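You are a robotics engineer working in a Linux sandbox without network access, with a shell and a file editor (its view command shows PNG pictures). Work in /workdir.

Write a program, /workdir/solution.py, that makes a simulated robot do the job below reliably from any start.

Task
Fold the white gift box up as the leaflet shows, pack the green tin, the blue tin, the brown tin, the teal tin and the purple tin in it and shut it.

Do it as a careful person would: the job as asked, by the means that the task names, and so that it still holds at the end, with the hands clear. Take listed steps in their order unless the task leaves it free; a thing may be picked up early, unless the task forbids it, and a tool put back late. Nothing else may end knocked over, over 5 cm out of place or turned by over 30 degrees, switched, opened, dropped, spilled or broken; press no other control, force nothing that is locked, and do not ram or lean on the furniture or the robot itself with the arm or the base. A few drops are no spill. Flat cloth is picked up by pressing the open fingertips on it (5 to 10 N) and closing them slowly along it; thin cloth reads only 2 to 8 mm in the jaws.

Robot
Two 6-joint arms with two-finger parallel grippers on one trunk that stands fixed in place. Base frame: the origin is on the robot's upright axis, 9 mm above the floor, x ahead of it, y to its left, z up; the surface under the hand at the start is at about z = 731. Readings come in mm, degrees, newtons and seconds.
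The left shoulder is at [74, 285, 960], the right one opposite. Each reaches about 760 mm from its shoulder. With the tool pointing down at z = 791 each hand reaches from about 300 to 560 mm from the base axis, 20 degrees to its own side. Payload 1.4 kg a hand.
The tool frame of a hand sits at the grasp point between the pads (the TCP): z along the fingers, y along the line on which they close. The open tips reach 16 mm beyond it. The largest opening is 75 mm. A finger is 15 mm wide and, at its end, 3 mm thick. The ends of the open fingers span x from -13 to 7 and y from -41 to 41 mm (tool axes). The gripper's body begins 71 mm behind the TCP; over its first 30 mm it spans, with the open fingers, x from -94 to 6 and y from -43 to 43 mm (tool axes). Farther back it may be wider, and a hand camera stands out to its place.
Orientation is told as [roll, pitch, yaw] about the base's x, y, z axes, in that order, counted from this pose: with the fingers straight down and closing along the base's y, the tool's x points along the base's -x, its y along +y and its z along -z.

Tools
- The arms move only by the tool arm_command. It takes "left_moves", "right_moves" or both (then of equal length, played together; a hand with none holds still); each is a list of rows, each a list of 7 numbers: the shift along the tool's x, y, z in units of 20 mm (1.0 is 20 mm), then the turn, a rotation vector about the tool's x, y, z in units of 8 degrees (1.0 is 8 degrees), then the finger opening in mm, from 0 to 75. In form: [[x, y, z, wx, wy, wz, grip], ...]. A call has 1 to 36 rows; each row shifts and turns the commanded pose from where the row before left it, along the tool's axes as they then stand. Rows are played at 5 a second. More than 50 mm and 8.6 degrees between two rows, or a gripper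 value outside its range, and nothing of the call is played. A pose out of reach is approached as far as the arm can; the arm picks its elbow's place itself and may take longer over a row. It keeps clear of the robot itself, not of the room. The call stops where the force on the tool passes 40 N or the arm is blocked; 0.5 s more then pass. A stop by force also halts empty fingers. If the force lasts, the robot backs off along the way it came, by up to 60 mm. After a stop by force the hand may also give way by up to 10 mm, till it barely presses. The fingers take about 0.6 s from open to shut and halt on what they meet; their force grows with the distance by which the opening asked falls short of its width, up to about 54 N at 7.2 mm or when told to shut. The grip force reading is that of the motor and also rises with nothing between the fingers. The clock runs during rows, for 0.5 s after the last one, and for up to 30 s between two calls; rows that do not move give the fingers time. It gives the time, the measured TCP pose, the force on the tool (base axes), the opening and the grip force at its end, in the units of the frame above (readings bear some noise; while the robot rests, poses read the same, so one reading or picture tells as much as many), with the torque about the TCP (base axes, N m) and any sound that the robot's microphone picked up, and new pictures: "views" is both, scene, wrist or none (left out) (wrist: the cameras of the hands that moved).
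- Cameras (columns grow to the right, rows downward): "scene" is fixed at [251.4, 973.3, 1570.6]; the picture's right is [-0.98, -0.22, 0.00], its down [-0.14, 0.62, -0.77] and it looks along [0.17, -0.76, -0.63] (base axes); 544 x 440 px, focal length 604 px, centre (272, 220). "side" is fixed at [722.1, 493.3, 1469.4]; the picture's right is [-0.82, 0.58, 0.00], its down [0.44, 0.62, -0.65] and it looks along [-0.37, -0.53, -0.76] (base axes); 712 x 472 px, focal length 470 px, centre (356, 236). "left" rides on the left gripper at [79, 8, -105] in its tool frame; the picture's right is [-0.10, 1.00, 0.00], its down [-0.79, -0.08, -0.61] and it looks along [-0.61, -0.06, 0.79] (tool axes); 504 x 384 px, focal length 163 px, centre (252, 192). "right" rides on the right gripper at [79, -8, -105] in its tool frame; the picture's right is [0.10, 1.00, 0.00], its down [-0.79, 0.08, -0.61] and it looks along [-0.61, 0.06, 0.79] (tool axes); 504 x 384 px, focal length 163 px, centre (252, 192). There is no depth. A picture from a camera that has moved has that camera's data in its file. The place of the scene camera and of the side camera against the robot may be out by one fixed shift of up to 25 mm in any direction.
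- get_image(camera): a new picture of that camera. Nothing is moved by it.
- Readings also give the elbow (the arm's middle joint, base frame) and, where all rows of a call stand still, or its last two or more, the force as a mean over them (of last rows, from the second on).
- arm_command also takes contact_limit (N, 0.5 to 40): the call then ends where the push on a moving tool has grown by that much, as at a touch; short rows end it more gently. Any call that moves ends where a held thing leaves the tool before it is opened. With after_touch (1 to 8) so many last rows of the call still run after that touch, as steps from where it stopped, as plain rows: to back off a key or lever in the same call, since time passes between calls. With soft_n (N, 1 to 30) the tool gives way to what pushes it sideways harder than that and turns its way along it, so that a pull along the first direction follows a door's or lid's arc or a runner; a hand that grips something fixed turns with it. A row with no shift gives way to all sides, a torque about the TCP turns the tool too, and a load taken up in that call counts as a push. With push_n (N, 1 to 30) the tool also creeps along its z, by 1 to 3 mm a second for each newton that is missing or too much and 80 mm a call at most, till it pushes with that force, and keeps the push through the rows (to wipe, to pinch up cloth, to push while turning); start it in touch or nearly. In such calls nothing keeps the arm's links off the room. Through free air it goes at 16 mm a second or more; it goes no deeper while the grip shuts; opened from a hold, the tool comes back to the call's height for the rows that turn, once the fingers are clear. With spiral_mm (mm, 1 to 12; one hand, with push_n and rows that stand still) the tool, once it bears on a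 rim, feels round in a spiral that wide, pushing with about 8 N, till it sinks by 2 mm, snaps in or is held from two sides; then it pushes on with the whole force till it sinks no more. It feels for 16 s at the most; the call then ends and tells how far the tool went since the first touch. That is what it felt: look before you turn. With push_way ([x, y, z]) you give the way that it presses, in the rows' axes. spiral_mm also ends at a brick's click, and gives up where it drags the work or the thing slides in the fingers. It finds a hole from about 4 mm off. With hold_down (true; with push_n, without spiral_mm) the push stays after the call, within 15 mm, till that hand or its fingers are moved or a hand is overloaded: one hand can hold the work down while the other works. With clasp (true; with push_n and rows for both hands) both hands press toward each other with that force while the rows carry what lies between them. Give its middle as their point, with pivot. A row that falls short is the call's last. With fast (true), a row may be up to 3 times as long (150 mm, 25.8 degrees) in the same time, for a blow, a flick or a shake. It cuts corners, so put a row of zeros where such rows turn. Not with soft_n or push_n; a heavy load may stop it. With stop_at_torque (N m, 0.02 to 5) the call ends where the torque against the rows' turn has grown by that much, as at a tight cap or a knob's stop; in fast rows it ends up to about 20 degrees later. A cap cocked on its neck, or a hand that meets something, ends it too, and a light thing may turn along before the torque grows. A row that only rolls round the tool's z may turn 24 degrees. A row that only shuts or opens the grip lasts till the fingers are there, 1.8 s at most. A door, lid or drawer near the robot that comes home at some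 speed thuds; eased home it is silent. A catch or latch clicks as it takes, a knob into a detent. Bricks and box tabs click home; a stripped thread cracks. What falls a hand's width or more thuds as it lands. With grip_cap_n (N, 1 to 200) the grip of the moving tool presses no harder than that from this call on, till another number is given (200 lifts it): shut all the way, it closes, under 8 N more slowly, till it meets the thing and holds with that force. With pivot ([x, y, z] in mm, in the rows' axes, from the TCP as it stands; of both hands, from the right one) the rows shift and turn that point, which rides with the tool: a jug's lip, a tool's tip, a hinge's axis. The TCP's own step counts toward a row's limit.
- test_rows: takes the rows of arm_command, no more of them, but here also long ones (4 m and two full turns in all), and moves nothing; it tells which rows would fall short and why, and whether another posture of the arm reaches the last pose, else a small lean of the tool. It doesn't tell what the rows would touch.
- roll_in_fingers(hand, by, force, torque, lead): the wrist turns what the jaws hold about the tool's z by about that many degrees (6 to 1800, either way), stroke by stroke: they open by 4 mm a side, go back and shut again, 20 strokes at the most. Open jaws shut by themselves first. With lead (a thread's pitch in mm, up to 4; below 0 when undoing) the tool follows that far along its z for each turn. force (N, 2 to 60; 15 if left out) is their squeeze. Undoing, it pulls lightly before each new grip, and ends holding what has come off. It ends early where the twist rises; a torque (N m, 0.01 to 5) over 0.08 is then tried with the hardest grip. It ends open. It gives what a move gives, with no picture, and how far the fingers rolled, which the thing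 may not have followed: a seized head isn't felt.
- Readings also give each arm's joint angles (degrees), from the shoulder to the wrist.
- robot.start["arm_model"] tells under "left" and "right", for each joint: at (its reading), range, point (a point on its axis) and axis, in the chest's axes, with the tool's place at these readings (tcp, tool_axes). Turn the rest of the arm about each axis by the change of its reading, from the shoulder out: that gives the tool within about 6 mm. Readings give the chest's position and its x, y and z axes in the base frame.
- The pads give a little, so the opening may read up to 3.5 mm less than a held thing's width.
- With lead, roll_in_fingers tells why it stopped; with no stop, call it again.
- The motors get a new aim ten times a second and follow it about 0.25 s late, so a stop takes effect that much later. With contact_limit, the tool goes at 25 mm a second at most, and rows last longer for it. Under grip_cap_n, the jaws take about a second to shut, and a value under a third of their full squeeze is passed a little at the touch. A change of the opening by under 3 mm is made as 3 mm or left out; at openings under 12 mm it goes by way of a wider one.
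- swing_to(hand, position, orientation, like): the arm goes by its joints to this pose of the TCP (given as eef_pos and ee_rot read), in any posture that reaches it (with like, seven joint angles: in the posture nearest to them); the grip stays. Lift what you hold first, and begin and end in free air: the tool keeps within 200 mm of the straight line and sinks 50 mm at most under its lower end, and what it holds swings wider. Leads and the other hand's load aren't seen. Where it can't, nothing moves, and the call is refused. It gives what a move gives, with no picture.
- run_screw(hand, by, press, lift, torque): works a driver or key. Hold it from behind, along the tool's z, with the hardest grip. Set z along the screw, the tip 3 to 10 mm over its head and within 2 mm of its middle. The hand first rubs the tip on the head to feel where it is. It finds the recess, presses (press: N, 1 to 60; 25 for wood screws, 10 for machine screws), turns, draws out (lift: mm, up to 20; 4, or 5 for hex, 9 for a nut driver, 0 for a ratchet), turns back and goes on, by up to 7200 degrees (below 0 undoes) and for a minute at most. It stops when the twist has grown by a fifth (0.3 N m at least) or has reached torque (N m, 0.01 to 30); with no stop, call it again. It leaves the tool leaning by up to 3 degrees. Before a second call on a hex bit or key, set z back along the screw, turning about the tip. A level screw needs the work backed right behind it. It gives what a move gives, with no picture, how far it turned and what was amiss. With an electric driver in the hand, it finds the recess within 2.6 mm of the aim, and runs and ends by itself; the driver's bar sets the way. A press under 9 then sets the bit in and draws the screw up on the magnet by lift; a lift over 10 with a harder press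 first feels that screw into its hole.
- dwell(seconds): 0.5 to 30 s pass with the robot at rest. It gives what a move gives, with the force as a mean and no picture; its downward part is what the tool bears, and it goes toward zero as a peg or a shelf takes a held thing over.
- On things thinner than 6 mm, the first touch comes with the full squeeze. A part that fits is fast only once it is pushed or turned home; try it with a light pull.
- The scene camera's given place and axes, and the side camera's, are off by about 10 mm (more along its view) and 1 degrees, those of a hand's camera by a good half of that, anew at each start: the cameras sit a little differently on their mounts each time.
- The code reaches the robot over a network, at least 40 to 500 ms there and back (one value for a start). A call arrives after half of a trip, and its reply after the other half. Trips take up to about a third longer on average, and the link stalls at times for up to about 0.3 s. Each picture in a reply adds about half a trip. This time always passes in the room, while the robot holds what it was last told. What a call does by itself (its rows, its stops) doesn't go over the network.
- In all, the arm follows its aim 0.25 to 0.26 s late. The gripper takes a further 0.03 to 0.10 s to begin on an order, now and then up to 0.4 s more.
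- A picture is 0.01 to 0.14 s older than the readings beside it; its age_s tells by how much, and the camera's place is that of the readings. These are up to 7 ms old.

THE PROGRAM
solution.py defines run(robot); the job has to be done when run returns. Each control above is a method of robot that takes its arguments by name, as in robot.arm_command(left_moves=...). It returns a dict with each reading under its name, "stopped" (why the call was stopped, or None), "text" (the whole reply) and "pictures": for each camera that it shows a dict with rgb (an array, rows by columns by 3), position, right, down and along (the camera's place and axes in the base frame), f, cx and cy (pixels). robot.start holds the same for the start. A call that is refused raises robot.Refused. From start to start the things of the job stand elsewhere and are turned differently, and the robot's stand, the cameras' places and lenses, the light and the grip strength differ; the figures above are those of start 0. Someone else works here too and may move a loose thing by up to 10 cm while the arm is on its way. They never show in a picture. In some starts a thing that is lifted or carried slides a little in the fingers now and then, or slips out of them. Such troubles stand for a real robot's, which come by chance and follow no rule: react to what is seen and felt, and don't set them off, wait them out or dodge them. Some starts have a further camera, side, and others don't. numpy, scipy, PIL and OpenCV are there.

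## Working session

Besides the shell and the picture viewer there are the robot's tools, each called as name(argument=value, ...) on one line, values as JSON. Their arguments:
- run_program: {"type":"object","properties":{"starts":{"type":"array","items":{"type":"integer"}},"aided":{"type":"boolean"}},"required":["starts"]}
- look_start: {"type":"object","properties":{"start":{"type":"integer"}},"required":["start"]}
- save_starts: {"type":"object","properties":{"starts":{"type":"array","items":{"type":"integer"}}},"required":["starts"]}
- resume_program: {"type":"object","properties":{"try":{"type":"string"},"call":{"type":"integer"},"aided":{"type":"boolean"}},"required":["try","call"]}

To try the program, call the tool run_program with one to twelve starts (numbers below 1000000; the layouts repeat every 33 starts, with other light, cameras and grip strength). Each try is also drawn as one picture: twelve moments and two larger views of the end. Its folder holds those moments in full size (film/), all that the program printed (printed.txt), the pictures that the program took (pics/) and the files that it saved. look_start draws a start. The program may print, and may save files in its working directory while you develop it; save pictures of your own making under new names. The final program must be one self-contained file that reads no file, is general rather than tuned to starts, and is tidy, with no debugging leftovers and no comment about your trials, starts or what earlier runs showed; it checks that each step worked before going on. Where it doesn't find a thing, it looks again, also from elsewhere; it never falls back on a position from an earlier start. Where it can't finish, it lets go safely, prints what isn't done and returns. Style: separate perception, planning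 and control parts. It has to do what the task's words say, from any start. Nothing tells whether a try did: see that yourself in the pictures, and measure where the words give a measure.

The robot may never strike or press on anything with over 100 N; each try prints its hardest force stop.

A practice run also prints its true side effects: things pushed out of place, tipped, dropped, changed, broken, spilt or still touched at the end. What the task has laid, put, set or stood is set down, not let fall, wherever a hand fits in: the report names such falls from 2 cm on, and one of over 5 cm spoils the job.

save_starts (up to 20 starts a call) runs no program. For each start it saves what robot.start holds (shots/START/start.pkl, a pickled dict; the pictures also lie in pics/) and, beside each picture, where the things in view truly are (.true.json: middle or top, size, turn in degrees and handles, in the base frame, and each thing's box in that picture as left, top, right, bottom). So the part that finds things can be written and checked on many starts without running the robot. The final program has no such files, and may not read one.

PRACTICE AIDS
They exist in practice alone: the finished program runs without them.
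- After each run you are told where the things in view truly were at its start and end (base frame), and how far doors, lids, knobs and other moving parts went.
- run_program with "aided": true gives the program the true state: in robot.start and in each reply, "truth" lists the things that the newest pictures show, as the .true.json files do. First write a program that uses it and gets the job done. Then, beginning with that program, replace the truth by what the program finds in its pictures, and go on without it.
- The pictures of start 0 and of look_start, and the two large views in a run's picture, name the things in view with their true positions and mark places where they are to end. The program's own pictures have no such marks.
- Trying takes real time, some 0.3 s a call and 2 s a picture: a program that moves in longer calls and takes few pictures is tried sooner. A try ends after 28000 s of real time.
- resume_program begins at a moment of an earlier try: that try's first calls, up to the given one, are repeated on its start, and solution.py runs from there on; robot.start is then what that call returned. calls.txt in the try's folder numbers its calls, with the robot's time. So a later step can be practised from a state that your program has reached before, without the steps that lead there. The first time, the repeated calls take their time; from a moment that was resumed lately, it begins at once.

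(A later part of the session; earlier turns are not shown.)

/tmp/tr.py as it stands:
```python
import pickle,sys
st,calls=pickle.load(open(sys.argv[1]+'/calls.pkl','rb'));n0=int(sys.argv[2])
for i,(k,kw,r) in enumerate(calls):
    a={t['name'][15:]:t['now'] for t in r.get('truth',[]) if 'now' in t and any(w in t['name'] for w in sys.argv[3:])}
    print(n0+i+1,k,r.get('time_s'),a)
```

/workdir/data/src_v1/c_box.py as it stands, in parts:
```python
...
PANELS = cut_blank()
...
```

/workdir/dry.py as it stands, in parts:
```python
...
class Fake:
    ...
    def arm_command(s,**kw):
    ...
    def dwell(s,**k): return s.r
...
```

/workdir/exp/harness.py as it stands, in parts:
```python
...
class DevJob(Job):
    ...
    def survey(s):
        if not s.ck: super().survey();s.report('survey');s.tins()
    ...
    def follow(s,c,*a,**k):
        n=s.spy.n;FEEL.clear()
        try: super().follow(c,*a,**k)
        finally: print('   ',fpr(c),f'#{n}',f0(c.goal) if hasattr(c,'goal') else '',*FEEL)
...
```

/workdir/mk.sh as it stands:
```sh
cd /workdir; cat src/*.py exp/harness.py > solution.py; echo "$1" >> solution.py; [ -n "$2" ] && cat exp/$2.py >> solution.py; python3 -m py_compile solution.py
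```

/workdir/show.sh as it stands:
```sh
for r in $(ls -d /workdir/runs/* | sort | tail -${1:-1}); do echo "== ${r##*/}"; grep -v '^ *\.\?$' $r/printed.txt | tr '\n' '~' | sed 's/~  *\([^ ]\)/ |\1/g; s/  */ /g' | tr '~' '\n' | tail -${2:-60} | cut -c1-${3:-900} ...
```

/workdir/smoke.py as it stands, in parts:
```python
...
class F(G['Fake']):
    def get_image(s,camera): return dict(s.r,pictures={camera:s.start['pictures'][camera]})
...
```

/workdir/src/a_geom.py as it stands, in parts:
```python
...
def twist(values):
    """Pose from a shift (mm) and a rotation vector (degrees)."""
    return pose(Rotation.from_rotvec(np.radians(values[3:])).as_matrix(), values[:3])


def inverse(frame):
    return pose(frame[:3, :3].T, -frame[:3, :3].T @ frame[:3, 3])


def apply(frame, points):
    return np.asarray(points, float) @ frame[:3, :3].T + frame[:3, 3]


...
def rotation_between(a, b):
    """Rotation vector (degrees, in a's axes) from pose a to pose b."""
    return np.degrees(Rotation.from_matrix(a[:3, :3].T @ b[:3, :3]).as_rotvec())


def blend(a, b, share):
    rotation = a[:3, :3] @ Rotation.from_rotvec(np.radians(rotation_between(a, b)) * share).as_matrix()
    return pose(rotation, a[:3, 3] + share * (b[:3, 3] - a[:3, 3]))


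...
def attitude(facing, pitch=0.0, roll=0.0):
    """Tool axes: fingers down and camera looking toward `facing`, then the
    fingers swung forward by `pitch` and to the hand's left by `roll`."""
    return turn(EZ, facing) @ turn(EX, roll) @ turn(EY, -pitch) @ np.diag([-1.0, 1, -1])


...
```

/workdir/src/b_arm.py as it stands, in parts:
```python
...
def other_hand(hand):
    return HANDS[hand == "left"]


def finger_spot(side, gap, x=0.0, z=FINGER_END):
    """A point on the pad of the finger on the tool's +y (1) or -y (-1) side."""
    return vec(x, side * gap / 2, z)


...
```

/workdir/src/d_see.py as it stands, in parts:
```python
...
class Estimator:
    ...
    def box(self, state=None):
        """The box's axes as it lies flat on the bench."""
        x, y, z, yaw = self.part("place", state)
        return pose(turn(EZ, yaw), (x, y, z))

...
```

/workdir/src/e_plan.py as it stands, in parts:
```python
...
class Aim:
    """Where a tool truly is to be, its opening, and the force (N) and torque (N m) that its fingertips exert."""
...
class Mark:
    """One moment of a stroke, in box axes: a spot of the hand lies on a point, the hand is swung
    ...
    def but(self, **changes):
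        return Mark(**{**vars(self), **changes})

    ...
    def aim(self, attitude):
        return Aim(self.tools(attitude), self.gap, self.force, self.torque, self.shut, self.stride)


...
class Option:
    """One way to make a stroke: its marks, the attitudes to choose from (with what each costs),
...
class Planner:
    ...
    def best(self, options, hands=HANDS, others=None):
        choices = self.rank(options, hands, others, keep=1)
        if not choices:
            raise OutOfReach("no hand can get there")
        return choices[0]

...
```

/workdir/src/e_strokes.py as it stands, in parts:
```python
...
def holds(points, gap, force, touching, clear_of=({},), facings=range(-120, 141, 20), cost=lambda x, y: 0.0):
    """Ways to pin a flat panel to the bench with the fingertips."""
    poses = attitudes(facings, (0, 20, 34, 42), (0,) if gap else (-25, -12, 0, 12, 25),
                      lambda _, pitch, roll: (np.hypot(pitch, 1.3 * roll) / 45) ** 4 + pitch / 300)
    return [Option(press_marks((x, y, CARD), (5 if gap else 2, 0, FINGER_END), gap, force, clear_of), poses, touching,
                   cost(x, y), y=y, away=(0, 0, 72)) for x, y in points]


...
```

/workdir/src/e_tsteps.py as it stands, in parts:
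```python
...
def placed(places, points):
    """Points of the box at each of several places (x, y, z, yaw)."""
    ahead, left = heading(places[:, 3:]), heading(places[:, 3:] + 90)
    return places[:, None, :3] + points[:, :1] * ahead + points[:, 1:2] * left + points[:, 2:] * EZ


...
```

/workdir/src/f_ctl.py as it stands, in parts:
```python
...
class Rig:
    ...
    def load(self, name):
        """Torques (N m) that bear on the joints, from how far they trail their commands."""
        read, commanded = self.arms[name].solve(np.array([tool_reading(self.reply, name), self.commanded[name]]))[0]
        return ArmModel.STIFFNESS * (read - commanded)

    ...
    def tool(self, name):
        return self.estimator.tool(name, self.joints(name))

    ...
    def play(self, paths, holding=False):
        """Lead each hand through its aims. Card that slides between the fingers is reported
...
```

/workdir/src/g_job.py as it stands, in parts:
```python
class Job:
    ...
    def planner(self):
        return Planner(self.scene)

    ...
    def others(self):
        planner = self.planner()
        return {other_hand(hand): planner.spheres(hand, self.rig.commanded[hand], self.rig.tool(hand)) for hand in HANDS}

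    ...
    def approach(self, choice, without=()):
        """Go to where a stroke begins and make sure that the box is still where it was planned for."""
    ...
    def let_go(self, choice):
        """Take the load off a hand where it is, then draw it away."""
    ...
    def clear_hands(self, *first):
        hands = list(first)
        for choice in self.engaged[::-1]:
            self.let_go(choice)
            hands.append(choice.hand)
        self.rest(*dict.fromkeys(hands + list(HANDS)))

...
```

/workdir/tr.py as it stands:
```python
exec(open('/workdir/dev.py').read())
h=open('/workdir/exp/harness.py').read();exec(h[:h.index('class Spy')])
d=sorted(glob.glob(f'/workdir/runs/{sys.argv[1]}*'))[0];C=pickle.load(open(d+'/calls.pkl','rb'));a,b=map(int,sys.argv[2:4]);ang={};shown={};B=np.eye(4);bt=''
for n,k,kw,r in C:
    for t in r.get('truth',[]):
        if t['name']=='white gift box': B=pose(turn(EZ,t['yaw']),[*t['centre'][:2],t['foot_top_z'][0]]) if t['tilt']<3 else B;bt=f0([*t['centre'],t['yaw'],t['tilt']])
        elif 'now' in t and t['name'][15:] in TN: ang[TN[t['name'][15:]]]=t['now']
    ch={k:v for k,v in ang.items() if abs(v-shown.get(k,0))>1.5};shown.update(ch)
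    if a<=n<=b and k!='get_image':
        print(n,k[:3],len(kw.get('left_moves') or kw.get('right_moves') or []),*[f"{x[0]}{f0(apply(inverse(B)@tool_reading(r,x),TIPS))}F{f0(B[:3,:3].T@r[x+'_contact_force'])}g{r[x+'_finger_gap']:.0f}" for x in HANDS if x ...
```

```bash
cd /workdir && for a in 30 112 149 186 254; do python3 tr.py 071_start2 $a $((a+13)) | grep -v dwe | sed 's/ \[[0-9 -]*\]$//' ; echo; done; python3 tr.py 071_start5 30 44 | grep -v dwe
```

```text
32 arm 10 l[-110 26 5]F[2 -0 9]g70 r[106 -25 1]F[-1 -0 21]g20
34 arm 3 l[-97 23 5]F[-5 -0 3]g70 r[103 -23 0]F[3 1 22]g20
37 arm 1 l[-95 18 6]F[-8 -1 1]g71 r[102 -23 0]F[7 -0 22]g20
40 arm 1 l[-45 -4 28]F[0 -1 -1]g70 r[101 -22 0]F[5 0 21]g20
43 arm 19 l[4 11 164]F[-2 2 -1]g70 r[102 -23 0]F[2 -2 22]g20

114 arm 10 l[109 -35 -0]F[-0 0 20]g20 r[-109 -52 7]F[-0 -3 11]g70
116 arm 3 l[106 -35 -1]F[3 -0 20]g20 r[-96 -55 9]F[-4 1 4]g70
119 arm 2 l[104 -35 -2]F[2 2 19]g20 r[-94 -55 9]F[-7 -2 8]g71
122 arm 1 l[104 -35 -2]F[5 -1 20]g20 r[-94 -55 9]F[-8 -2 3]g71
125 arm 19 l[105 -35 -1]F[5 -1 19]g20 r[3 -61 160]F[-4 0 -1]g70

151 arm 10 l[111 0 -0]F[1 0 21]g20 r[-108 -59 3]F[1 1 8]g70
153 arm 3 l[108 -0 -2]F[3 -0 20]g20 r[-99 -59 3]F[-6 -3 5]g70
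156 arm 1 l[107 -0 -2]F[3 2 20]g20 r[-97 -59 4]F[-8 -2 8]g70
159 arm 1 l[107 -0 -2]F[5 -0 20]g20 r[-96 -58 4]F[-8 -2 1]g71
162 arm 19 l[109 -0 -2]F[3 0 20]g20 r[0 -52 155]F[-5 -3 -2]g70

188 arm 10 l[105 -4 1]F[-1 0 21]g20 r[-110 -50 5]F[-1 -1 8]g70
190 arm 4 l[101 -5 -1]F[2 1 21]g20 r[-95 -50 6]F[-7 -2 3]g70
193 arm 2 l[99 -7 -0]F[7 -1 19]g20 r[-92 -50 7]F[-14 -3 4]g71
196 arm 1 l[98 -6 -0]F[8 0 21]g20 r[-93 -49 8]F[-13 -3 -0]g71
199 arm 19 l[100 -8 -0]F[5 1 20]g20 r[22 -33 172]F[-5 -2 -2]g70

256 arm 10 l[108 -37 -1]F[1 -0 20]g20 r[-110 -53 7]F[0 -1 10]g70
258 arm 3 l[105 -38 -2]F[3 -2 21]g20 r[-104 -53 7]F[-9 -3 9]g70
261 arm 2 l[104 -38 -2]F[3 0 20]g20 r[-94 -54 9]F[-12 -4 8]g71
264 arm 1 l[104 -38 -2]F[5 1 21]g20 r[-94 -54 10]F[-10 -2 1]g71
267 arm 19 l[104 -38 -2]F[3 -0 20]g20 r[0 -60 160]F[-6 0 0]g70

32 arm 10 l[106 70 -2]F[0 -1 20]g20 r[-109 39 8]F[1 1 6]g70 [378 47 739 -2 0]
34 arm 3 l[103 69 -3]F[-0 1 23]g20 r[-95 38 9]F[-7 -4 7]g70 [378 47 739 -2 0]
37 arm 1 l[101 69 -3]F[7 -1 20]g20 r[-93 38 9]F[-10 -1 3]g71 [378 47 739 -2 0]
40 arm 1 l[101 69 -4]F[6 1 21]g20 r[-92 39 10]F[-8 -1 -0]g71 [378 47 739 -2 0]
43 arm 19 l[102 69 -3]F[3 -0 21]g20 r[-39 35 154]F[-9 -1 2]g71 [400 46 797 -2 39] lid=5 back=12 wing+=3 side-=5 side+=39
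```

```bash
cd /workdir && for r in runs/069*; do echo $r; grep -v '^ *\.\?$' $r/printed.txt | cut -c1-200; done; grep -n "17.7\|FINGER_END *=" exp/*.py | head -5; ls runs/071_start2 runs/071_start2/pics | head -20
```

```text
runs/069_start2
    r[110 0](90,48,0) #16  1.5
-78 0 6 8.5 4 (-144.9 1.9) (-137.1 1.9) (-137.7 1.7) (-137.7 1.7) (-137.8 3.1) (-136.1 19.6) 4
-90 0 6 8.5 4 (-144.9 1.8) (-140.2 1.5) (-134.1 1.5) (-134.1 1.5) (-134.2 2.6) (-132.9 19.4) 5
   !! 35 ["left OOR: row 3 (row 3: the arm would meet the robot's body; short by 7.0 mm and 1.0 degrees)"]
-90 0 14 a pose was out of reach
   !! 36 ['stopped in row 6 (right hand): the force on the tool passed its limit at 42 N (the readings are from after the']
-90 0 0 stopped in row 6 (right hand): the force on the tool passed 
-90 25 6 8.5 4 (-144.1 2.7) (-139.2 2.1) (-132.6 2.2) (-132.7 2.2) (-132.5 3.0) (-131.7 19.7) 4
   !! 44 ["left OOR: row 3 (row 3: the arm would meet the robot's body; short by 8.0 mm and 1.0 degrees)"]
-90 25 14 a pose was out of reach
   !! 45 ['stopped in row 5 (right hand): the force on the tool passed its limit at 45 N (the readings are from after the']
-90 0 6 stopped in row 5 (right hand): the force on the tool passed 
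-90 0 6 8.5 1.5 (-142.8 1.7) (-132.0 1.7) (-132.4 1.6) (-132.1 2.1) (-132.1 3.8) (-131.2 21.2) 5
END 62s cpu 2s calls 52 views 2
runs/071_start2:
0.ck
calls.pkl
calls.txt
film
film.png
pics
printed.txt
solution.py
views.pkl

runs/071_start2/pics:
000_left.json
000_left.png
000_right.json
000_right.png
000_scene.json
000_scene.png
000_side.json
000_side.png
```

```bash
cd /workdir && cat > exp/x2.py <<'E'
def _x(s):
    s.survey();rig,E=s.rig,s.estimator
    for h,y0,sg,N,hy in (('right',-187,1,6,60),('left',358,-1,5,-20)):
        helper=s.planner().best(holds([(0,hy)],40,25,PANELS,facings=[40*sg]),[other_hand(h)],s.others())
        s.approach(helper);s.follow(helper);br=rig.aim[helper.hand]
        def tip(m): return apply(inverse(E.box())@rig.tool(h),m.spot)
        first=1
        for p,r in product((0,15,35),(2,6,12,20)):
          o=[]
          for slow in (0,1,2):
            A=attitude(0,p,sg*r);side=-sg
            M=lambda d,z,n=0,dn=0:Mark((0,y0-sg*d,z),finger_spot(side,40,4),70 if r>3 else 75,(0,sg*n,-dn),stride=12).but(spot=finger_spot(side,70 if r>3 else 75,4))
            if first: s.approach(s.planner().best([Option([M(8,30)],(A[None],np.zeros(1)))],[h],s.others()));first=0
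            def go(*ms):
                aims=[m.aim(A).placed(E.box()) for m in ms]
                rig.play({h:aims,helper.hand:[Aim(br.tool,br.gap,br.force-a.force*(1,1,0)/2) for a in aims]});t=tip(ms[-1]);return sg*(t[1]-y0),t[2]
            try:
                a=go(*[M(8,z) for z in (30,18,9,4,0)],M(8,0,0,3),M(8,0,0,6));go(M(8,0,0,3),M(3,0,1,3),M(0,0,N/2,3));b=go(M(0,0,N,3))
                if slow==0: go(M(0,0,N,0));c=go(M(0,4,N,0),M(0,12,N,-.3),M(0,20,N,-.5))
                if slow==1: go(M(0,0,N,0));go(M(0,4,N,0));c=go(M(0,10,N,-.3),M(0,20,N,-.5))
                if slow==2: c=go(*[M(0,0,N,d) for d in np.linspace(3,0,12)],*[M(0,z,N,0) for z in range(1,8)],M(0,10,N,-.3),M(0,20,N,-.5))
                o.append(f"[{a[1]:.1f}|{b[0]:.0f} {b[1]:.1f}|{c[0]:.0f} {c[1]:.0f} {'ok' if c[0]-b[0]<10 else 'XX'}]")
                go(M(0,12,N*.7),M(0,5,N*.5),M(14,5),M(14,30))
            except Exception as e: o.append(str(e)[:40]);s.let_go(SimpleNamespace(hand=h,away=(0,0,40)))
          print(h[0],p,r,*o)
        s.clear_hands(h)
DevJob.run=_x
E
./mk.sh "" x2
```

```text
(no output)
```

run_program(starts=[2], aided=true)

```text
start 2: the program ran to its end; ended at 772 s after 916 calls; force stops 0; side effects: none; picture: runs/072_start2/film.png
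truly, at the start (base frame, mm): white gift box middle [355.0, 39.0, 744.0], turned -1.0 degrees; tin middle [436.0, -219.0, 756.0], turned 89.0 degrees; white gift box inside top [355.0, 41.0, 746.0], turned -1.0 degrees; tin middle [262.0, -205.0, 756.0], turned -22.0 degrees; tin middle [545.0, -143.0, 756.0], turned -175.0 degrees; tin middle [643.0, -70.0, 756.0], turned 123.0 degrees; tin middle [559.0, -45.0, 756.0], turned 105.0 degrees; white gift box inner wall middle [353.0, -128.0, 744.0], turned to 0.0 degrees (shut 90.0, open 0.0); white gift box wall top middle [353.0, -104.0, 744.0], turned to 0.0 degrees (shut 90.0, open 0.0); white gift box front wall middle [353.0, -79.0, 744.0], turned to -0.0 degrees (shut 90.0, open 0.0); white gift box left side middle [242.0, 41.0, 744.0], turned to 0.0 degrees (shut 90.0, open 0.0); white gift box left front ear middle [240.0, -79.0, 744.0], turned to -0.0 degrees (shut 90.0, open 0.0); white gift box left back ear middle [244.0, 159.0, 744.0], turned to 0.0 degrees (shut 90.0, open 0.0); driftwood stick middle [407.0, -373.0, 751.0], turned -88.0 degrees; driftwood stick middle [287.0, -383.0, 751.0], turned -93.0 degrees; white gift box right front ear middle [466.0, -83.0, 744.0], turned to -0.0 degrees (shut 90.0, open 0.0)
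truly, at the end (base frame, mm): white gift box middle [356.0, 41.0, 744.0], turned 0.0 degrees; tin middle [436.0, -219.0, 756.0], turned 89.0 degrees; white gift box inside top [356.0, 43.0, 746.0], turned 0.0 degrees; tin middle [262.0, -205.0, 756.0], turned -22.0 degrees; tin middle [545.0, -143.0, 756.0], turned -175.0 degrees; tin middle [643.0, -70.0, 756.0], turned 123.0 degrees; tin middle [559.0, -45.0, 756.0], turned 105.0 degrees; driftwood stick middle [347.0, -398.0, 751.0], turned -92.0 degrees; driftwood stick middle [287.0, -383.0, 751.0], turned -93.0 degrees; driftwood stick middle [407.0, -373.0, 751.0], turned -88.0 degrees; white gift box lid flap middle [357.0, 381.0, 744.0], turned to -0.0 degrees (shut 90.0, open 0.0); driftwood stick middle [467.0, -409.0, 751.0], turned -96.0 degrees; white gift box lid middle [357.0, 273.0, 744.0], turned to 0.0 degrees (shut 90.0, open 0.0); white gift box left lid wing middle [253.0, 276.0, 744.0], turned to 0.0 degrees (shut 90.0, open 0.0); driftwood stick middle [527.0, -389.0, 751.0], turned -89.0 degrees; new spool middle [366.0, 612.0, 763.0], turned 180.0 degrees
truly, parts that move: white gift box inner wall turns from 90 (shut) to 0 (open) degrees: 0 at the start, 0 to 5.3 on the way, 1.3 at the end; white gift box wall top turns from 90 (shut) to 0 (open) degrees: 0 at the start, -0.1 to 6.3 on the way, 1.2 at the end; white gift box front wall turns from 90 (shut) to 0 (open) degrees: -0 at the start, -0 to 9.9 on the way, 1 at the end; white gift box left side turns from 90 (shut) to 0 (open) degrees: 0 at the start, 0 to 0.1 on the way, 0 at the end; white gift box left front ear turns from 90 (shut) to 0 (open) degrees: -0 at the start, -0 to 0.1 on the way, 0.1 at the end; white gift box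 left back ear turns from 90 (shut) to 0 (open) degrees: 0 at the start, 0 to 0.1 on the way, 0.1 at the end; white gift box right front ear turns from 90 (shut) to 0 (open) degrees: -0 at the start, -0 to -0 on the way, 0 at the end; white gift box lid turns from 90 (shut) to 0 (open) degrees: 0 at the start, 0 to 3.2 on the way, 0 at the end
                                                                                                                                                                                                                                                                                                                                                                                                                                                                                                                                                                                                                                                                                                                                                                                                                                                                                                                                                                                                                                                                                                                                                                                                                                                                                                                                                                                                                                                                                                                                                                                                                                                                                                                                                                                                                                                                                                                                                                                                                                                                                                                                      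                                                                                                                                                                                                                                                                                                                                                                                                                                                            .
```

```bash
cd /workdir && ./show.sh 1
```

```text
== 072_start2
 survey #20 box[360 37 738 -1] err[5 -2 -5 0] |tins br[548 -145]e4 gr[444 -222]e8 bl[267 -206]e5 pu[562 -46]e3 te[657 -79]e16 |l[0 60](40,-0,0) #23 0.8
r 0 2 [0.9|0 0.9|2 20 ok] [0.9|1 0.9|2 18 ok] [1.0|1 1.1|3 22 ok]
r 0 6 [1.2|1 0.9|4 21 ok] [0.9|1 1.3|4 21 ok] [0.8|1 1.0|4 20 ok]
r 0 12 [1.1|1 1.4|4 21 ok] [1.1|1 1.5|4 21 ok] [1.3|2 1.3|4 20 ok]
r 0 20 [1.3|1 1.5|5 23 ok] [1.5|1 2.2|4 20 ok] [1.5|1 1.7|4 21 ok]
r 15 2 [1.8|0 1.7|3 21 ok] [2.0|0 1.8|2 20 ok] [2.0|0 1.9|3 19 ok]
r 15 6 [2.0|2 2.2|4 20 ok] [2.0|2 2.4|4 22 ok] [2.2|2 2.1|3 20 ok]
r 15 12 [2.5|2 2.2|4 22 ok] [2.3|2 2.3|4 21 ok] [2.2|2 2.6|4 21 ok]
r 15 20 [2.5|2 2.9|4 21 ok] [2.7|2 2.9|4 22 ok] [2.5|1 2.6|3 21 ok]
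r 35 2 [3.0|2 2.7|2 19 ok] [3.0|2 3.1|3 21 ok] [3.3|2 2.9|3 19 ok]
r 35 6 [3.4|-11 3.3|5 20 XX] [3.4|-10 3.1|4 20 XX] [3.5|-9 3.4|5 20 XX]
r 35 12 [4.0|-8 3.5|5 22 XX] [3.6|-12 3.5|5 22 XX] [3.6|-15 2.9|5 20 XX]
r 35 20 [4.2|-13 3.7|23 30 XX] [4.3|-15 3.5|5 23 XX] [4.4|-14 3.6|6 23 XX] |r[0 -20](-40,-0,0) #471 1.5
l 0 2 [-0.1|-2 0.8|-1 20 ok] [-0.3|-2 0.5|-1 20 ok] [0.0|-2 0.6|-1 22 ok]
l 0 6 [0.0|-1 0.3|-0 21 ok] [0.3|-1 0.3|-0 20 ok] [0.0|-1 0.3|0 23 ok]
l 0 12 [0.5|-1 0.9|0 21 ok] [0.3|-1 0.7|-0 20 ok] [0.5|-1 1.1|-0 21 ok]
l 0 20 [2.8|0 3.1|34 22 XX] [1.1|-1 1.3|-0 19 ok] [1.2|-1 1.4|0 20 ok]
l 15 2 [3.6|3 4.2|32 16 XX] [3.4|4 4.1|33 15 XX] [3.6|3 3.9|33 16 XX]
l 15 6 [3.5|5 4.0|31 17 XX] [3.5|2 3.9|34 17 XX] [1.5|-1 1.5|0 22 ok]
l 15 12 [1.8|-1 2.1|0 20 ok] [1.7|-1 1.9|0 22 ok] [1.6|-1 1.8|0 21 ok]
l 15 20 [3.9|-0 4.1|37 22 XX] [3.6|2 4.8|40 24 XX] [3.9|0 4.7|38 22 XX]
l 35 2 [3.0|-1 4.4|0 22 ok] [3.0|-1 4.2|0 23 ok] [3.1|-1 3.4|0 22 ok]
l 35 6 [3.0|-0 3.7|1 22 ok] [5.4|2 5.9|33 15 XX] [3.7|-1 3.6|0 21 ok]
l 35 12 [3.6|-2 3.6|-0 19 ok] [3.5|-2 3.5|0 22 ok] [3.5|-2 3.8|-0 20 ok]
l 35 20 [3.6|-2 4.1|-1 20 ok] [3.7|-2 4.2|-1 19 ok] [3.8|-3 3.8|-1 18 ok]
END 957s cpu 46s calls 916 views 16 every row is in reach
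```

```bash
cd /workdir && python3 tr.py 072_start2 655 700 | sed 's/ \[[0-9 -]*\]$//; s/ r\[[^ ]* [^ ]* [^ ]* [^ ]* [^ ]*//'
```

```text
656 arm 21 l[0 288 19]F[-0 1 -1]g74
658 arm 7 l[6 325 28]F[-0 -0 -2]g74
660 arm 7 l[5 323 4]F[-2 -3 12]g70
662 arm 3 l[6 319 5]F[1 5 5]g70
664 arm 1 l[7 315 5]F[0 4 8]g70
666 arm 1 l[9 310 6]F[1 5 5]g70
668 arm 3 l[-1 292 22]F[-2 -0 -2]g70
670 arm 7 l[8 328 32]F[2 1 -2]g70
672 arm 7 l[4 323 5]F[-2 -1 13]g70
674 arm 3 l[5 320 4]F[0 4 8]g70
676 arm 1 l[5 317 4]F[0 6 9]g70
678 arm 1 l[8 311 6]F[-3 4 7]g70
680 arm 1 l[8 303 7]F[-0 3 2]g70
682 arm 2 l[-0 290 22]F[0 0 -2]g70
684 arm 7 l[7 328 31]F[1 -0 -2]g70
686 arm 7 l[5 324 2]F[-0 0 9]g70
688 arm 3 l[6 321 2]F[-1 4 7]g70
690 arm 1 l[5 320 2]F[-2 7 4]g70
692 arm 21 l[6 319 23]F[-1 6 -2]g70 [356 42 744 0 0] lid=3
694 arm 7 l[6 332 32]F[0 -1 -1]g70 [356 42 744 0 0] lid=0
696 arm 7 l[6 326 6]F[-0 -1 10]g70
698 arm 3 l[7 322 6]F[-2 4 6]g70
700 arm 1 l[6 320 6]F[2 8 2]g70
```

```bash
cd /workdir && cat > solution.py <<'E'
import pickle,numpy as np,cv2
def run(robot):
    C={c[0]:c for c in pickle.load(open('/workdir/runs/071_start2/calls.pkl','rb'))};kw=C[162][2]
    for i in range(5):
        r=robot.arm_command(left_moves=kw['left_moves'][i:i+1],right_moves=kw['right_moves'][i:i+1])
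        print(i,np.round(kw['right_moves'][i],2),r['right_eef_pos'],r['right_ee_rot'],r['right_contact_force'],r['left_contact_force'],[(t['name'][15:],t.get('now',t.get('tilt'))) for t in r['truth'] if 'side' in t['name'] or t['name']=='white gift box'])
        if i in(0,2): robot.get_image(camera='right');robot.get_image(camera='left')
E
sed -n 158,163p runs/071_start2/calls.txt | cut -c1-100
```

```text
158 315.5 s test_rows
159 316.2 s arm_command
160 317.3 s dwell
161 317.4 s test_rows
162 321.7 s arm_command
163 330.4 s dwell
```

resume_program(try="071_start2", call=160, aided=true)

```text
start 2: the program ran to its end; ended at 321 s after 9 calls; force stops 0; side effects: glass box right side is still touched; glass box left side is still touched; picture: runs/073_start2/film.png
truly, at the start (base frame, mm): white gift box middle [355.0, 39.0, 744.0], turned -1.0 degrees; tin middle [436.0, -219.0, 756.0], turned 89.0 degrees; white gift box inside top [355.0, 41.0, 746.0], turned -1.0 degrees; tin middle [262.0, -205.0, 756.0], turned -22.0 degrees; tin middle [545.0, -143.0, 756.0], turned -175.0 degrees; tin middle [643.0, -70.0, 756.0], turned 123.0 degrees; tin middle [559.0, -45.0, 756.0], turned 105.0 degrees; white gift box inner wall middle [353.0, -128.0, 744.0], turned to 0.0 degrees (shut 90.0, open 0.0); white gift box wall top middle [353.0, -104.0, 744.0], turned to 0.0 degrees (shut 90.0, open 0.0); white gift box front wall middle [353.0, -79.0, 744.0], turned to -0.0 degrees (shut 90.0, open 0.0); white gift box left side middle [242.0, 41.0, 744.0], turned to 0.0 degrees (shut 90.0, open 0.0); white gift box left front ear middle [240.0, -79.0, 744.0], turned to -0.0 degrees (shut 90.0, open 0.0); white gift box left back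 ear middle [244.0, 159.0, 744.0], turned to 0.0 degrees (shut 90.0, open 0.0); driftwood stick middle [407.0, -373.0, 751.0], turned -88.0 degrees; driftwood stick middle [287.0, -383.0, 751.0], turned -93.0 degrees; white gift box right front ear middle [466.0, -83.0, 744.0], turned to -0.0 degrees (shut 90.0, open 0.0)
truly, at the end (base frame, mm): white gift box middle [361.0, 61.0, 759.0], turned 18.0 degrees; tin middle [436.0, -219.0, 756.0], turned 89.0 degrees; white gift box inside top [360.0, 62.0, 760.0], turned 18.0 degrees; tin middle [262.0, -205.0, 756.0], turned -22.0 degrees; tin middle [545.0, -143.0, 756.0], turned -175.0 degrees; tin middle [643.0, -70.0, 756.0], turned 123.0 degrees; tin middle [559.0, -45.0, 756.0], turned 105.0 degrees; white gift box right side middle [467.0, 96.0, 744.0], turned to 9.0 degrees (shut 90.0, open 0.0); white gift box left side middle [255.0, 25.0, 777.0], turned to 1.5 degrees (shut 90.0, open 0.0); white gift box left front ear middle [293.0, -89.0, 777.0], turned to 0.3 degrees (shut 90.0, open 0.0); white gift box right back ear middle [429.0, 208.0, 744.0], turned to 0.1 degrees (shut 90.0, open 0.0); white gift box front wall middle [398.0, -52.0, 759.0], turned to 1.3 degrees (shut 90.0, open 0.0); white gift box right front ear middle [505.0, -18.0, 744.0], turned to 0.1 degrees (shut 90.0, open 0.0); white gift box wall top middle [406.0, -75.0, 760.0], turned to -0.1 degrees (shut 90.0, open 0.0); white gift box inner wall middle [414.0, -98.0, 760.0], turned to 0.0 degrees (shut 90.0, open 0.0); white gift box back wall middle [323.0, 173.0, 760.0], turned to 2.8 degrees (shut 90.0, open 0.0)
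truly, parts that move: white gift box inner wall turns from 90 (shut) to 0 (open) degrees: 0 at the start, 0 to 0.1 on the way, 0 at the end; white gift box wall top turns from 90 (shut) to 0 (open) degrees: 0 at the start, -0.1 to 0 on the way, -0.1 at the end; white gift box front wall turns from 90 (shut) to 0 (open) degrees: -0 at the start, -0 to 1.3 on the way, 1.3 at the end; white gift box left side turns from 90 (shut) to 0 (open) degrees: 0 at the start, -0.1 to 1.5 on the way, 1.5 at the end; white gift box left front ear turns from 90 (shut) to 0 (open) degrees: -0 at the start, -0 to 0.3 on the way, 0.3 at the end; white gift box left back ear turns from 90 (shut) to 0 (open) degrees: 0 at the start, 0 to 0 on the way, 0 at the end; white gift box right front ear turns from 90 (shut) to 0 (open) degrees: -0 at the start, -0 to 0.1 on the way, 0.1 at the end; white gift box lid turns from 90 (shut) to 0 (open) degrees: 0 at the start, 0 to 0 on the way, 0 at the end
0 [ 5.0e-02  2.2e-01 -3.7e-01 -8.0e-02  2.0e-02  0.0e+00  7.0e+01] [284.4, -25.2, 769.1] [7.0, 0.7, -62.5] [-6.3, -3.3, -3.0] [3.1, 2.8, 20.7] [('', 1), ('inside', None), ('right side', 1.0), ('left side', -0.1)]
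1 [-0.0e+00  9.0e-02 -3.5e-01  2.0e-02 -1.0e-02 -0.0e+00  7.0e+01] [284.3, -25.3, 775.4] [7.0, 0.7, -62.5] [-5.6, -4.1, -2.1] [4.9, 2.5, 20.2] [('', 3), ('inside', None), ('right side', 2.6), ('left side', -0.1)]
2 [-1.0e-02  1.2e-01 -4.0e-01  2.0e-02 -1.0e-02 -0.0e+00  7.0e+01] [285.2, -25.5, 784.1] [7.0, 0.7, -62.4] [-6.9, -4.9, -1.5] [3.3, 3.1, 20.7] [('', 5), ('inside', None), ('right side', 4.7), ('left side', 0.3)]
3 [-1.0e-02  1.3e-01 -3.9e-01  2.0e-02 -1.0e-02 -0.0e+00  7.0e+01] [285.9, -25.3, 791.9] [7.0, 0.7, -62.5] [-7.6, -4.3, -1.4] [3.3, 2.1, 19.5] [('', 7), ('inside', None), ('right side', 6.6), ('left side', 0.8)]
4 [-1.0e-02  1.5e-01 -3.8e-01  2.0e-02 -1.0e-02 -0.0e+00  7.0e+01] [287.2, -24.6, 801.5] [6.6, 0.6, -62.4] [-5.4, -3.0, -2.6] [3.2, 2.4, 19.9] [('', 9), ('inside', None), ('right side', 9.0), ('left side', 1.5)]
```

```bash
cd /workdir && cat src/a_geom.py > solution.py; cat >> solution.py <<'E'
import pickle
def run(robot):
    C={c[0]:c for c in pickle.load(open('/workdir/runs/071_start2/calls.pkl','rb'))};T=np.eye(4);P={}
    for n in (151,153,156,159,162):
        P[n]=[]
        for row in C[n][2]['right_moves']: T=T@twist(np.r_[np.multiply(row[:3],20),np.multiply(row[3:6],8)]);P[n].append(T)
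    cur=[P[159][-1]];L=[P[159][-1]]+P[162]
    def go(ps):
        for i in range(0,len(ps),36):
            rows=[]
            for p in ps[i:i+36]: rows.append([float(x) for x in (*apply(inverse(cur[0]),p[:3,3])/20,*rotation_between(cur[0],p)/8,70)]);cur[0]=p
            r=robot.arm_command(right_moves=rows)
            if r['stopped']: print(r['stopped'])
        return [t['tilt'] for t in r['truth'] if t['name']=='white gift box'][0]
    def sub(a,b,k): return [blend(L[i],L[i+1],j/k) for i in range(a,b) for j in range(1,k+1)]
    for name,parts in [('full3',[L[1:4]]),('full5',[L[1:6]]),('full9',[L[1:10]]),('full19',[L[1:]]),('half',[sub(0,9,2),sub(9,19,2)]),('quarter',[sub(0,9,4),sub(9,19,3)]),('1+',[L[1:2],L[2:10],L[10:]]),('2+',[L[1:2],L[2:3],L[3:]]),('5+',[L[i:i+1] for i in range(1,6)]+[L[6:]]),('twos',[L[i:i+2] for i in range(1,20,2)])]:
        o=[go(p) for p in parts];print(name,*o)
        k=[i for i,p in enumerate(L) if np.allclose(p,cur[0],atol=1e-3)][0]
        go(L[k:2:-1]);go([blend(L[3],P[151][3],j/4) for j in range(1,5)]);go(P[151][4:])
        for n in (153,156,159): go(P[n]);robot.dwell(seconds=.5)
E
```

```text
(no output)
```

resume_program(try="071_start2", call=160, aided=true)

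```text
start 2: the program ran to its end; ended at 498 s after 120 calls; force stops 0; side effects: glass box right side is still touched; glass box left side is still touched; picture: runs/074_start2/film.png
truly, at the start (base frame, mm): white gift box middle [355.0, 39.0, 744.0], turned -1.0 degrees; tin middle [436.0, -219.0, 756.0], turned 89.0 degrees; white gift box inside top [355.0, 41.0, 746.0], turned -1.0 degrees; tin middle [262.0, -205.0, 756.0], turned -22.0 degrees; tin middle [545.0, -143.0, 756.0], turned -175.0 degrees; tin middle [643.0, -70.0, 756.0], turned 123.0 degrees; tin middle [559.0, -45.0, 756.0], turned 105.0 degrees; white gift box inner wall middle [353.0, -128.0, 744.0], turned to 0.0 degrees (shut 90.0, open 0.0); white gift box wall top middle [353.0, -104.0, 744.0], turned to 0.0 degrees (shut 90.0, open 0.0); white gift box front wall middle [353.0, -79.0, 744.0], turned to -0.0 degrees (shut 90.0, open 0.0); white gift box left side middle [242.0, 41.0, 744.0], turned to 0.0 degrees (shut 90.0, open 0.0); white gift box left front ear middle [240.0, -79.0, 744.0], turned to -0.0 degrees (shut 90.0, open 0.0); white gift box left back ear middle [244.0, 159.0, 744.0], turned to 0.0 degrees (shut 90.0, open 0.0); driftwood stick middle [407.0, -373.0, 751.0], turned -88.0 degrees; driftwood stick middle [287.0, -383.0, 751.0], turned -93.0 degrees; white gift box right front ear middle [466.0, -83.0, 744.0], turned to -0.0 degrees (shut 90.0, open 0.0)
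truly, at the end (base frame, mm): white gift box middle [358.0, 59.0, 744.0], turned 19.0 degrees; tin middle [436.0, -219.0, 756.0], turned 89.0 degrees; white gift box inside top [357.0, 61.0, 746.0], turned 19.0 degrees; tin middle [262.0, -205.0, 756.0], turned -22.0 degrees; tin middle [545.0, -143.0, 756.0], turned -175.0 degrees; tin middle [643.0, -70.0, 756.0], turned 123.0 degrees; tin middle [559.0, -45.0, 756.0], turned 105.0 degrees; white gift box right side middle [465.0, 95.0, 744.0], turned to -0.0 degrees (shut 90.0, open 0.0); white gift box left side middle [253.0, 24.0, 755.0], turned to 30.8 degrees (shut 90.0, open 0.0); white gift box left front ear middle [292.0, -90.0, 755.0], turned to -0.7 degrees (shut 90.0, open 0.0); white gift box front wall middle [395.0, -53.0, 744.0], turned to 0.4 degrees (shut 90.0, open 0.0); white gift box right back ear middle [427.0, 207.0, 744.0], turned to 0.3 degrees (shut 90.0, open 0.0); white gift box right front ear middle [503.0, -19.0, 744.0], turned to 0.2 degrees (shut 90.0, open 0.0); white gift box wall top middle [403.0, -76.0, 744.0], turned to -0.3 degrees (shut 90.0, open 0.0); white gift box inner wall middle [411.0, -100.0, 744.0], turned to -0.1 degrees (shut 90.0, open 0.0); white gift box back wall middle [320.0, 171.0, 744.0], turned to 0.1 degrees (shut 90.0, open 0.0)
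truly, parts that move: white gift box inner wall turns from 90 (shut) to 0 (open) degrees: 0 at the start, -0.1 to 0 on the way, -0.1 at the end; white gift box wall top turns from 90 (shut) to 0 (open) degrees: 0 at the start, -0.3 to 0 on the way, -0.3 at the end; white gift box front wall turns from 90 (shut) to 0 (open) degrees: -0 at the start, -0 to 1.5 on the way, 0.4 at the end; white gift box left side turns from 90 (shut) to 0 (open) degrees: 0 at the start, -0.1 to 59.4 on the way, 30.8 at the end; white gift box left front ear turns from 90 (shut) to 0 (open) degrees: -0 at the start, -0.7 to 0.3 on the way, -0.7 at the end; white gift box left back ear turns from 90 (shut) to 0 (open) degrees: 0 at the start, 0 to 0 on the way, 0 at the end; white gift box right front ear turns from 90 (shut) to 0 (open) degrees: -0 at the start, -0 to 0.2 on the way, 0.2 at the end; white gift box right side turns from 90 (shut) to 0 (open) degrees: 0 at the start, 0 to 14 on the way, -0 at the end
full3 5
full5 9
full9 14
full19 0
half 0 0
quarter 14 0
1+ 1 14 0
2+ 0 0 0
5+ 0 0 1 4 6 0
twos 0 4 9 13 14 0 0 0 0 0
```

```bash
cd /workdir && ./show.sh 1
```

```text
== 074_start2
full3 5
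full5 9
full9 14
full19 0
half 0 0
quarter 14 0
1+ 1 14 0
2+ 0 0 0
5+ 0 0 1 4 6 0
twos 0 4 9 13 14 0 0 0 0 0
```

```bash
cd /workdir && t(){ python3 tr.py 071_start5 $1 $2 | sed 's/ \[[0-9 -]* 0\]//; s/ arm//'; }; t 360 375; echo; t 431 467; echo; t 587 684
```

```text
361 4 l[2 70 -1]F[-2 1 27]g40
363 20 r[-45 -202 97]F[4 1 -0]g0
366 11 l[2 70 -1]F[-2 2 26]g40 r[-46 -199 1]F[-1 -1 5]g0
368 1 r[-46 -198 1]F[-2 -1 4]g0
370 1 r[-46 -198 1]F[0 -1 4]g0
372 1 r[-46 -198 1]F[-4 -1 5]g0
374 19 l[-1 67 2]F[1 -1 1]g40 r[-44 -189 2]F[-0 0 0]g0

431 16 r[-43 -203 97]F[-1 -0 1]g0
434 11 l[-1 69 -2]F[1 0 27]g40 r[-44 -196 0]F[-1 -2 6]g0
436 1 r[-44 -196 0]F[-1 -2 4]g0
438 1 r[-44 -197 0]F[-1 -2 4]g0
440 1 r[-43 -197 0]F[-1 -2 6]g0
442 20 l[-0 65 -1]F[-0 2 27]g40 r[-45 -85 75]F[1 -1 3]g34 inner=9 front ear-=101 rim=23 front=92
444 1 r[-45 -86 74]F[2 -1 3]g34
446 1 r[-45 -90 72]F[-1 -1 3]g35
448 1 r[-46 -97 68]F[-1 -1 3]g34 inner=8 front ear-=98 rim=21
450 3 l[0 66 -1]F[-2 2 29]g40 r[-46 -94 52]F[-2 -2 7]g47 inner=12 front ear-=113 rim=38 front=94
452 1 r[-46 -94 51]F[-0 -1 6]g46
454 3 l[-1 69 -2]F[-1 -0 29]g40 r[-45 -92 40]F[-4 -3 13]g52 front ear-=117 rim=60 side-=79 side+=79
456 1 r[-46 -90 39]F[-6 -6 18]g52
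458 1 r[-46 -90 38]F[-4 -8 20]g52 rim=62
460 1 r[-46 -91 37]F[-5 -9 21]g52 front ear-=119 side-=80
462 3 l[0 67 -2]F[-0 1 27]g40 r[-47 -86 38]F[-8 -13 25]g42 inner=14 rim=65 side+=82
464 1 r[-48 -86 34]F[-6 -14 29]g42 side-=82
466 1 r[-46 -86 41]F[-0 -3 4]g42 inner=9 rim=70

587 25 r[-45 -148 90]F[-2 -1 -0]g0
590 4 l[3 67 -1]F[1 -2 27]g40 r[-45 -145 61]F[1 1 2]g0
592 1 r[-46 -146 62]F[0 1 -1]g0
594 1 r[-44 -145 68]F[-4 -1 -1]g0
596 1 r[-42 -144 72]F[1 -0 -1]g0
598 15 l[4 66 -1]F[1 -1 28]g40 r[-44 -79 56]F[0 1 6]g47 inner=11 front ear-=92 rim=59 front=86
600 1 r[-42 -82 56]F[-0 1 4]g47 front ear-=91 rim=61 front=84
602 1 r[-43 -87 54]F[-1 2 5]g48 front ear-=88 rim=64 front=82
604 1 r[-43 -90 52]F[-0 1 6]g48 side+=77
606 3 l[3 67 -1]F[0 -1 28]g40 r[-44 -89 33]F[0 2 7]g54 inner=13 front ear-=90 rim=85 front=84 side-=88 side+=88
608 1 r[-44 -90 33]F[1 2 5]g54 rim=87
610 1 r[-44 -91 32]F[-1 2 5]g54
612 1 r[-44 -90 32]F[-0 4 5]g54 rim=90 front=82 side+=90
614 3 l[3 66 -2]F[1 -1 27]g40 r[-45 -84 31]F[-3 -2 10]g43 rim=93 side-=90 side+=92
616 1 r[-45 -84 30]F[-2 -0 13]g43
618 1 r[-44 -85 30]F[-1 -2 14]g43
620 1 r[-44 -85 30]F[-3 -2 14]g43
622 3 l[2 64 2]F[1 0 1]g40 r[-45 -81 34]F[2 0 0]g37 inner=43 rim=74 front=84 side-=87
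624 3 l[2 66 -1]F[0 1 29]g40 r[-45 -81 32]F[-3 -3 11]g37
626 1 r[-45 -81 31]F[-2 -3 12]g37
628 1 r[-45 -82 30]F[-2 -2 15]g36 inner=46
630 1 r[-44 -81 31]F[2 1 1]g36 inner=51 rim=71
632 3 l[1 66 -2]F[-1 2 30]g39 r[-43 -83 26]F[-4 -1 15]g36 inner=56 rim=69 front=87
634 3 l[1 66 -1]F[-1 1 29]g39 r[-44 -79 22]F[-6 -5 9]g36 inner=70 front ear-=93 rim=63 front=90
636 1 r[-45 -81 5]F[1 1 5]g36 inner=61 front ear-=89 rim=84 front=87 side-=88 side+=88
638 1 r[-44 -81 5]F[5 4 0]g36
640 1 r[-44 -82 6]F[3 3 -2]g36 inner=59
642 3 l[1 66 -1]F[-2 1 27]g39 r[-45 -80 6]F[4 3 -1]g36
644 1 r[-44 -82 6]F[3 3 -2]g36
646 1 r[-44 -82 6]F[-2 -0 -1]g36
648 1 r[-44 -83 6]F[-1 1 -2]g36
650 6 l[-2 65 2]F[2 -0 1]g40 r[-45 -94 7]F[-0 0 0]g9 inner=106 rim=74 front=90
652 3 l[1 68 -1]F[-3 1 28]g39 r[-44 -95 7]F[-2 1 -3]g9
654 9 l[2 69 71]F[1 0 -1]g40 front ear+=90
656 10 l[74 -87 85]F[-5 2 -0]g0 inner=105 rim=76
659 3 l[74 -89 56]F[-0 -0 2]g0 r[-44 -95 7]F[1 2 -2]g10
661 1 l[71 -89 56]F[-2 1 -0]g0
663 1 l[70 -89 58]F[-2 -0 -1]g0
665 1 l[72 -89 59]F[3 -1 -0]g0
667 23 l[52 -60 3]F[-4 -1 25]g0 r[-44 -95 7]F[2 1 -2]g10
668 dwe 0
670 8 l[69 -88 97]F[-6 2 -1]g0 r[-44 -95 7]F[1 1 -2]g10
673 3 l[71 -89 57]F[-0 -1 0]g0 r[-44 -95 7]F[1 1 -2]g10
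675 1 l[72 -88 57]F[-6 2 0]g0
677 1 l[72 -87 57]F[-2 1 -0]g0
679 1 l[71 -88 58]F[-0 -1 -1]g0
681 23 l[50 -58 2]F[-7 -2 25]g0 r[-44 -95 7]F[2 0 -1]g10
682 dwe 0
684 8 l[70 -90 99]F[2 -0 -1]g0 r[-46 -94 7]F[0 1 -2]g10
```

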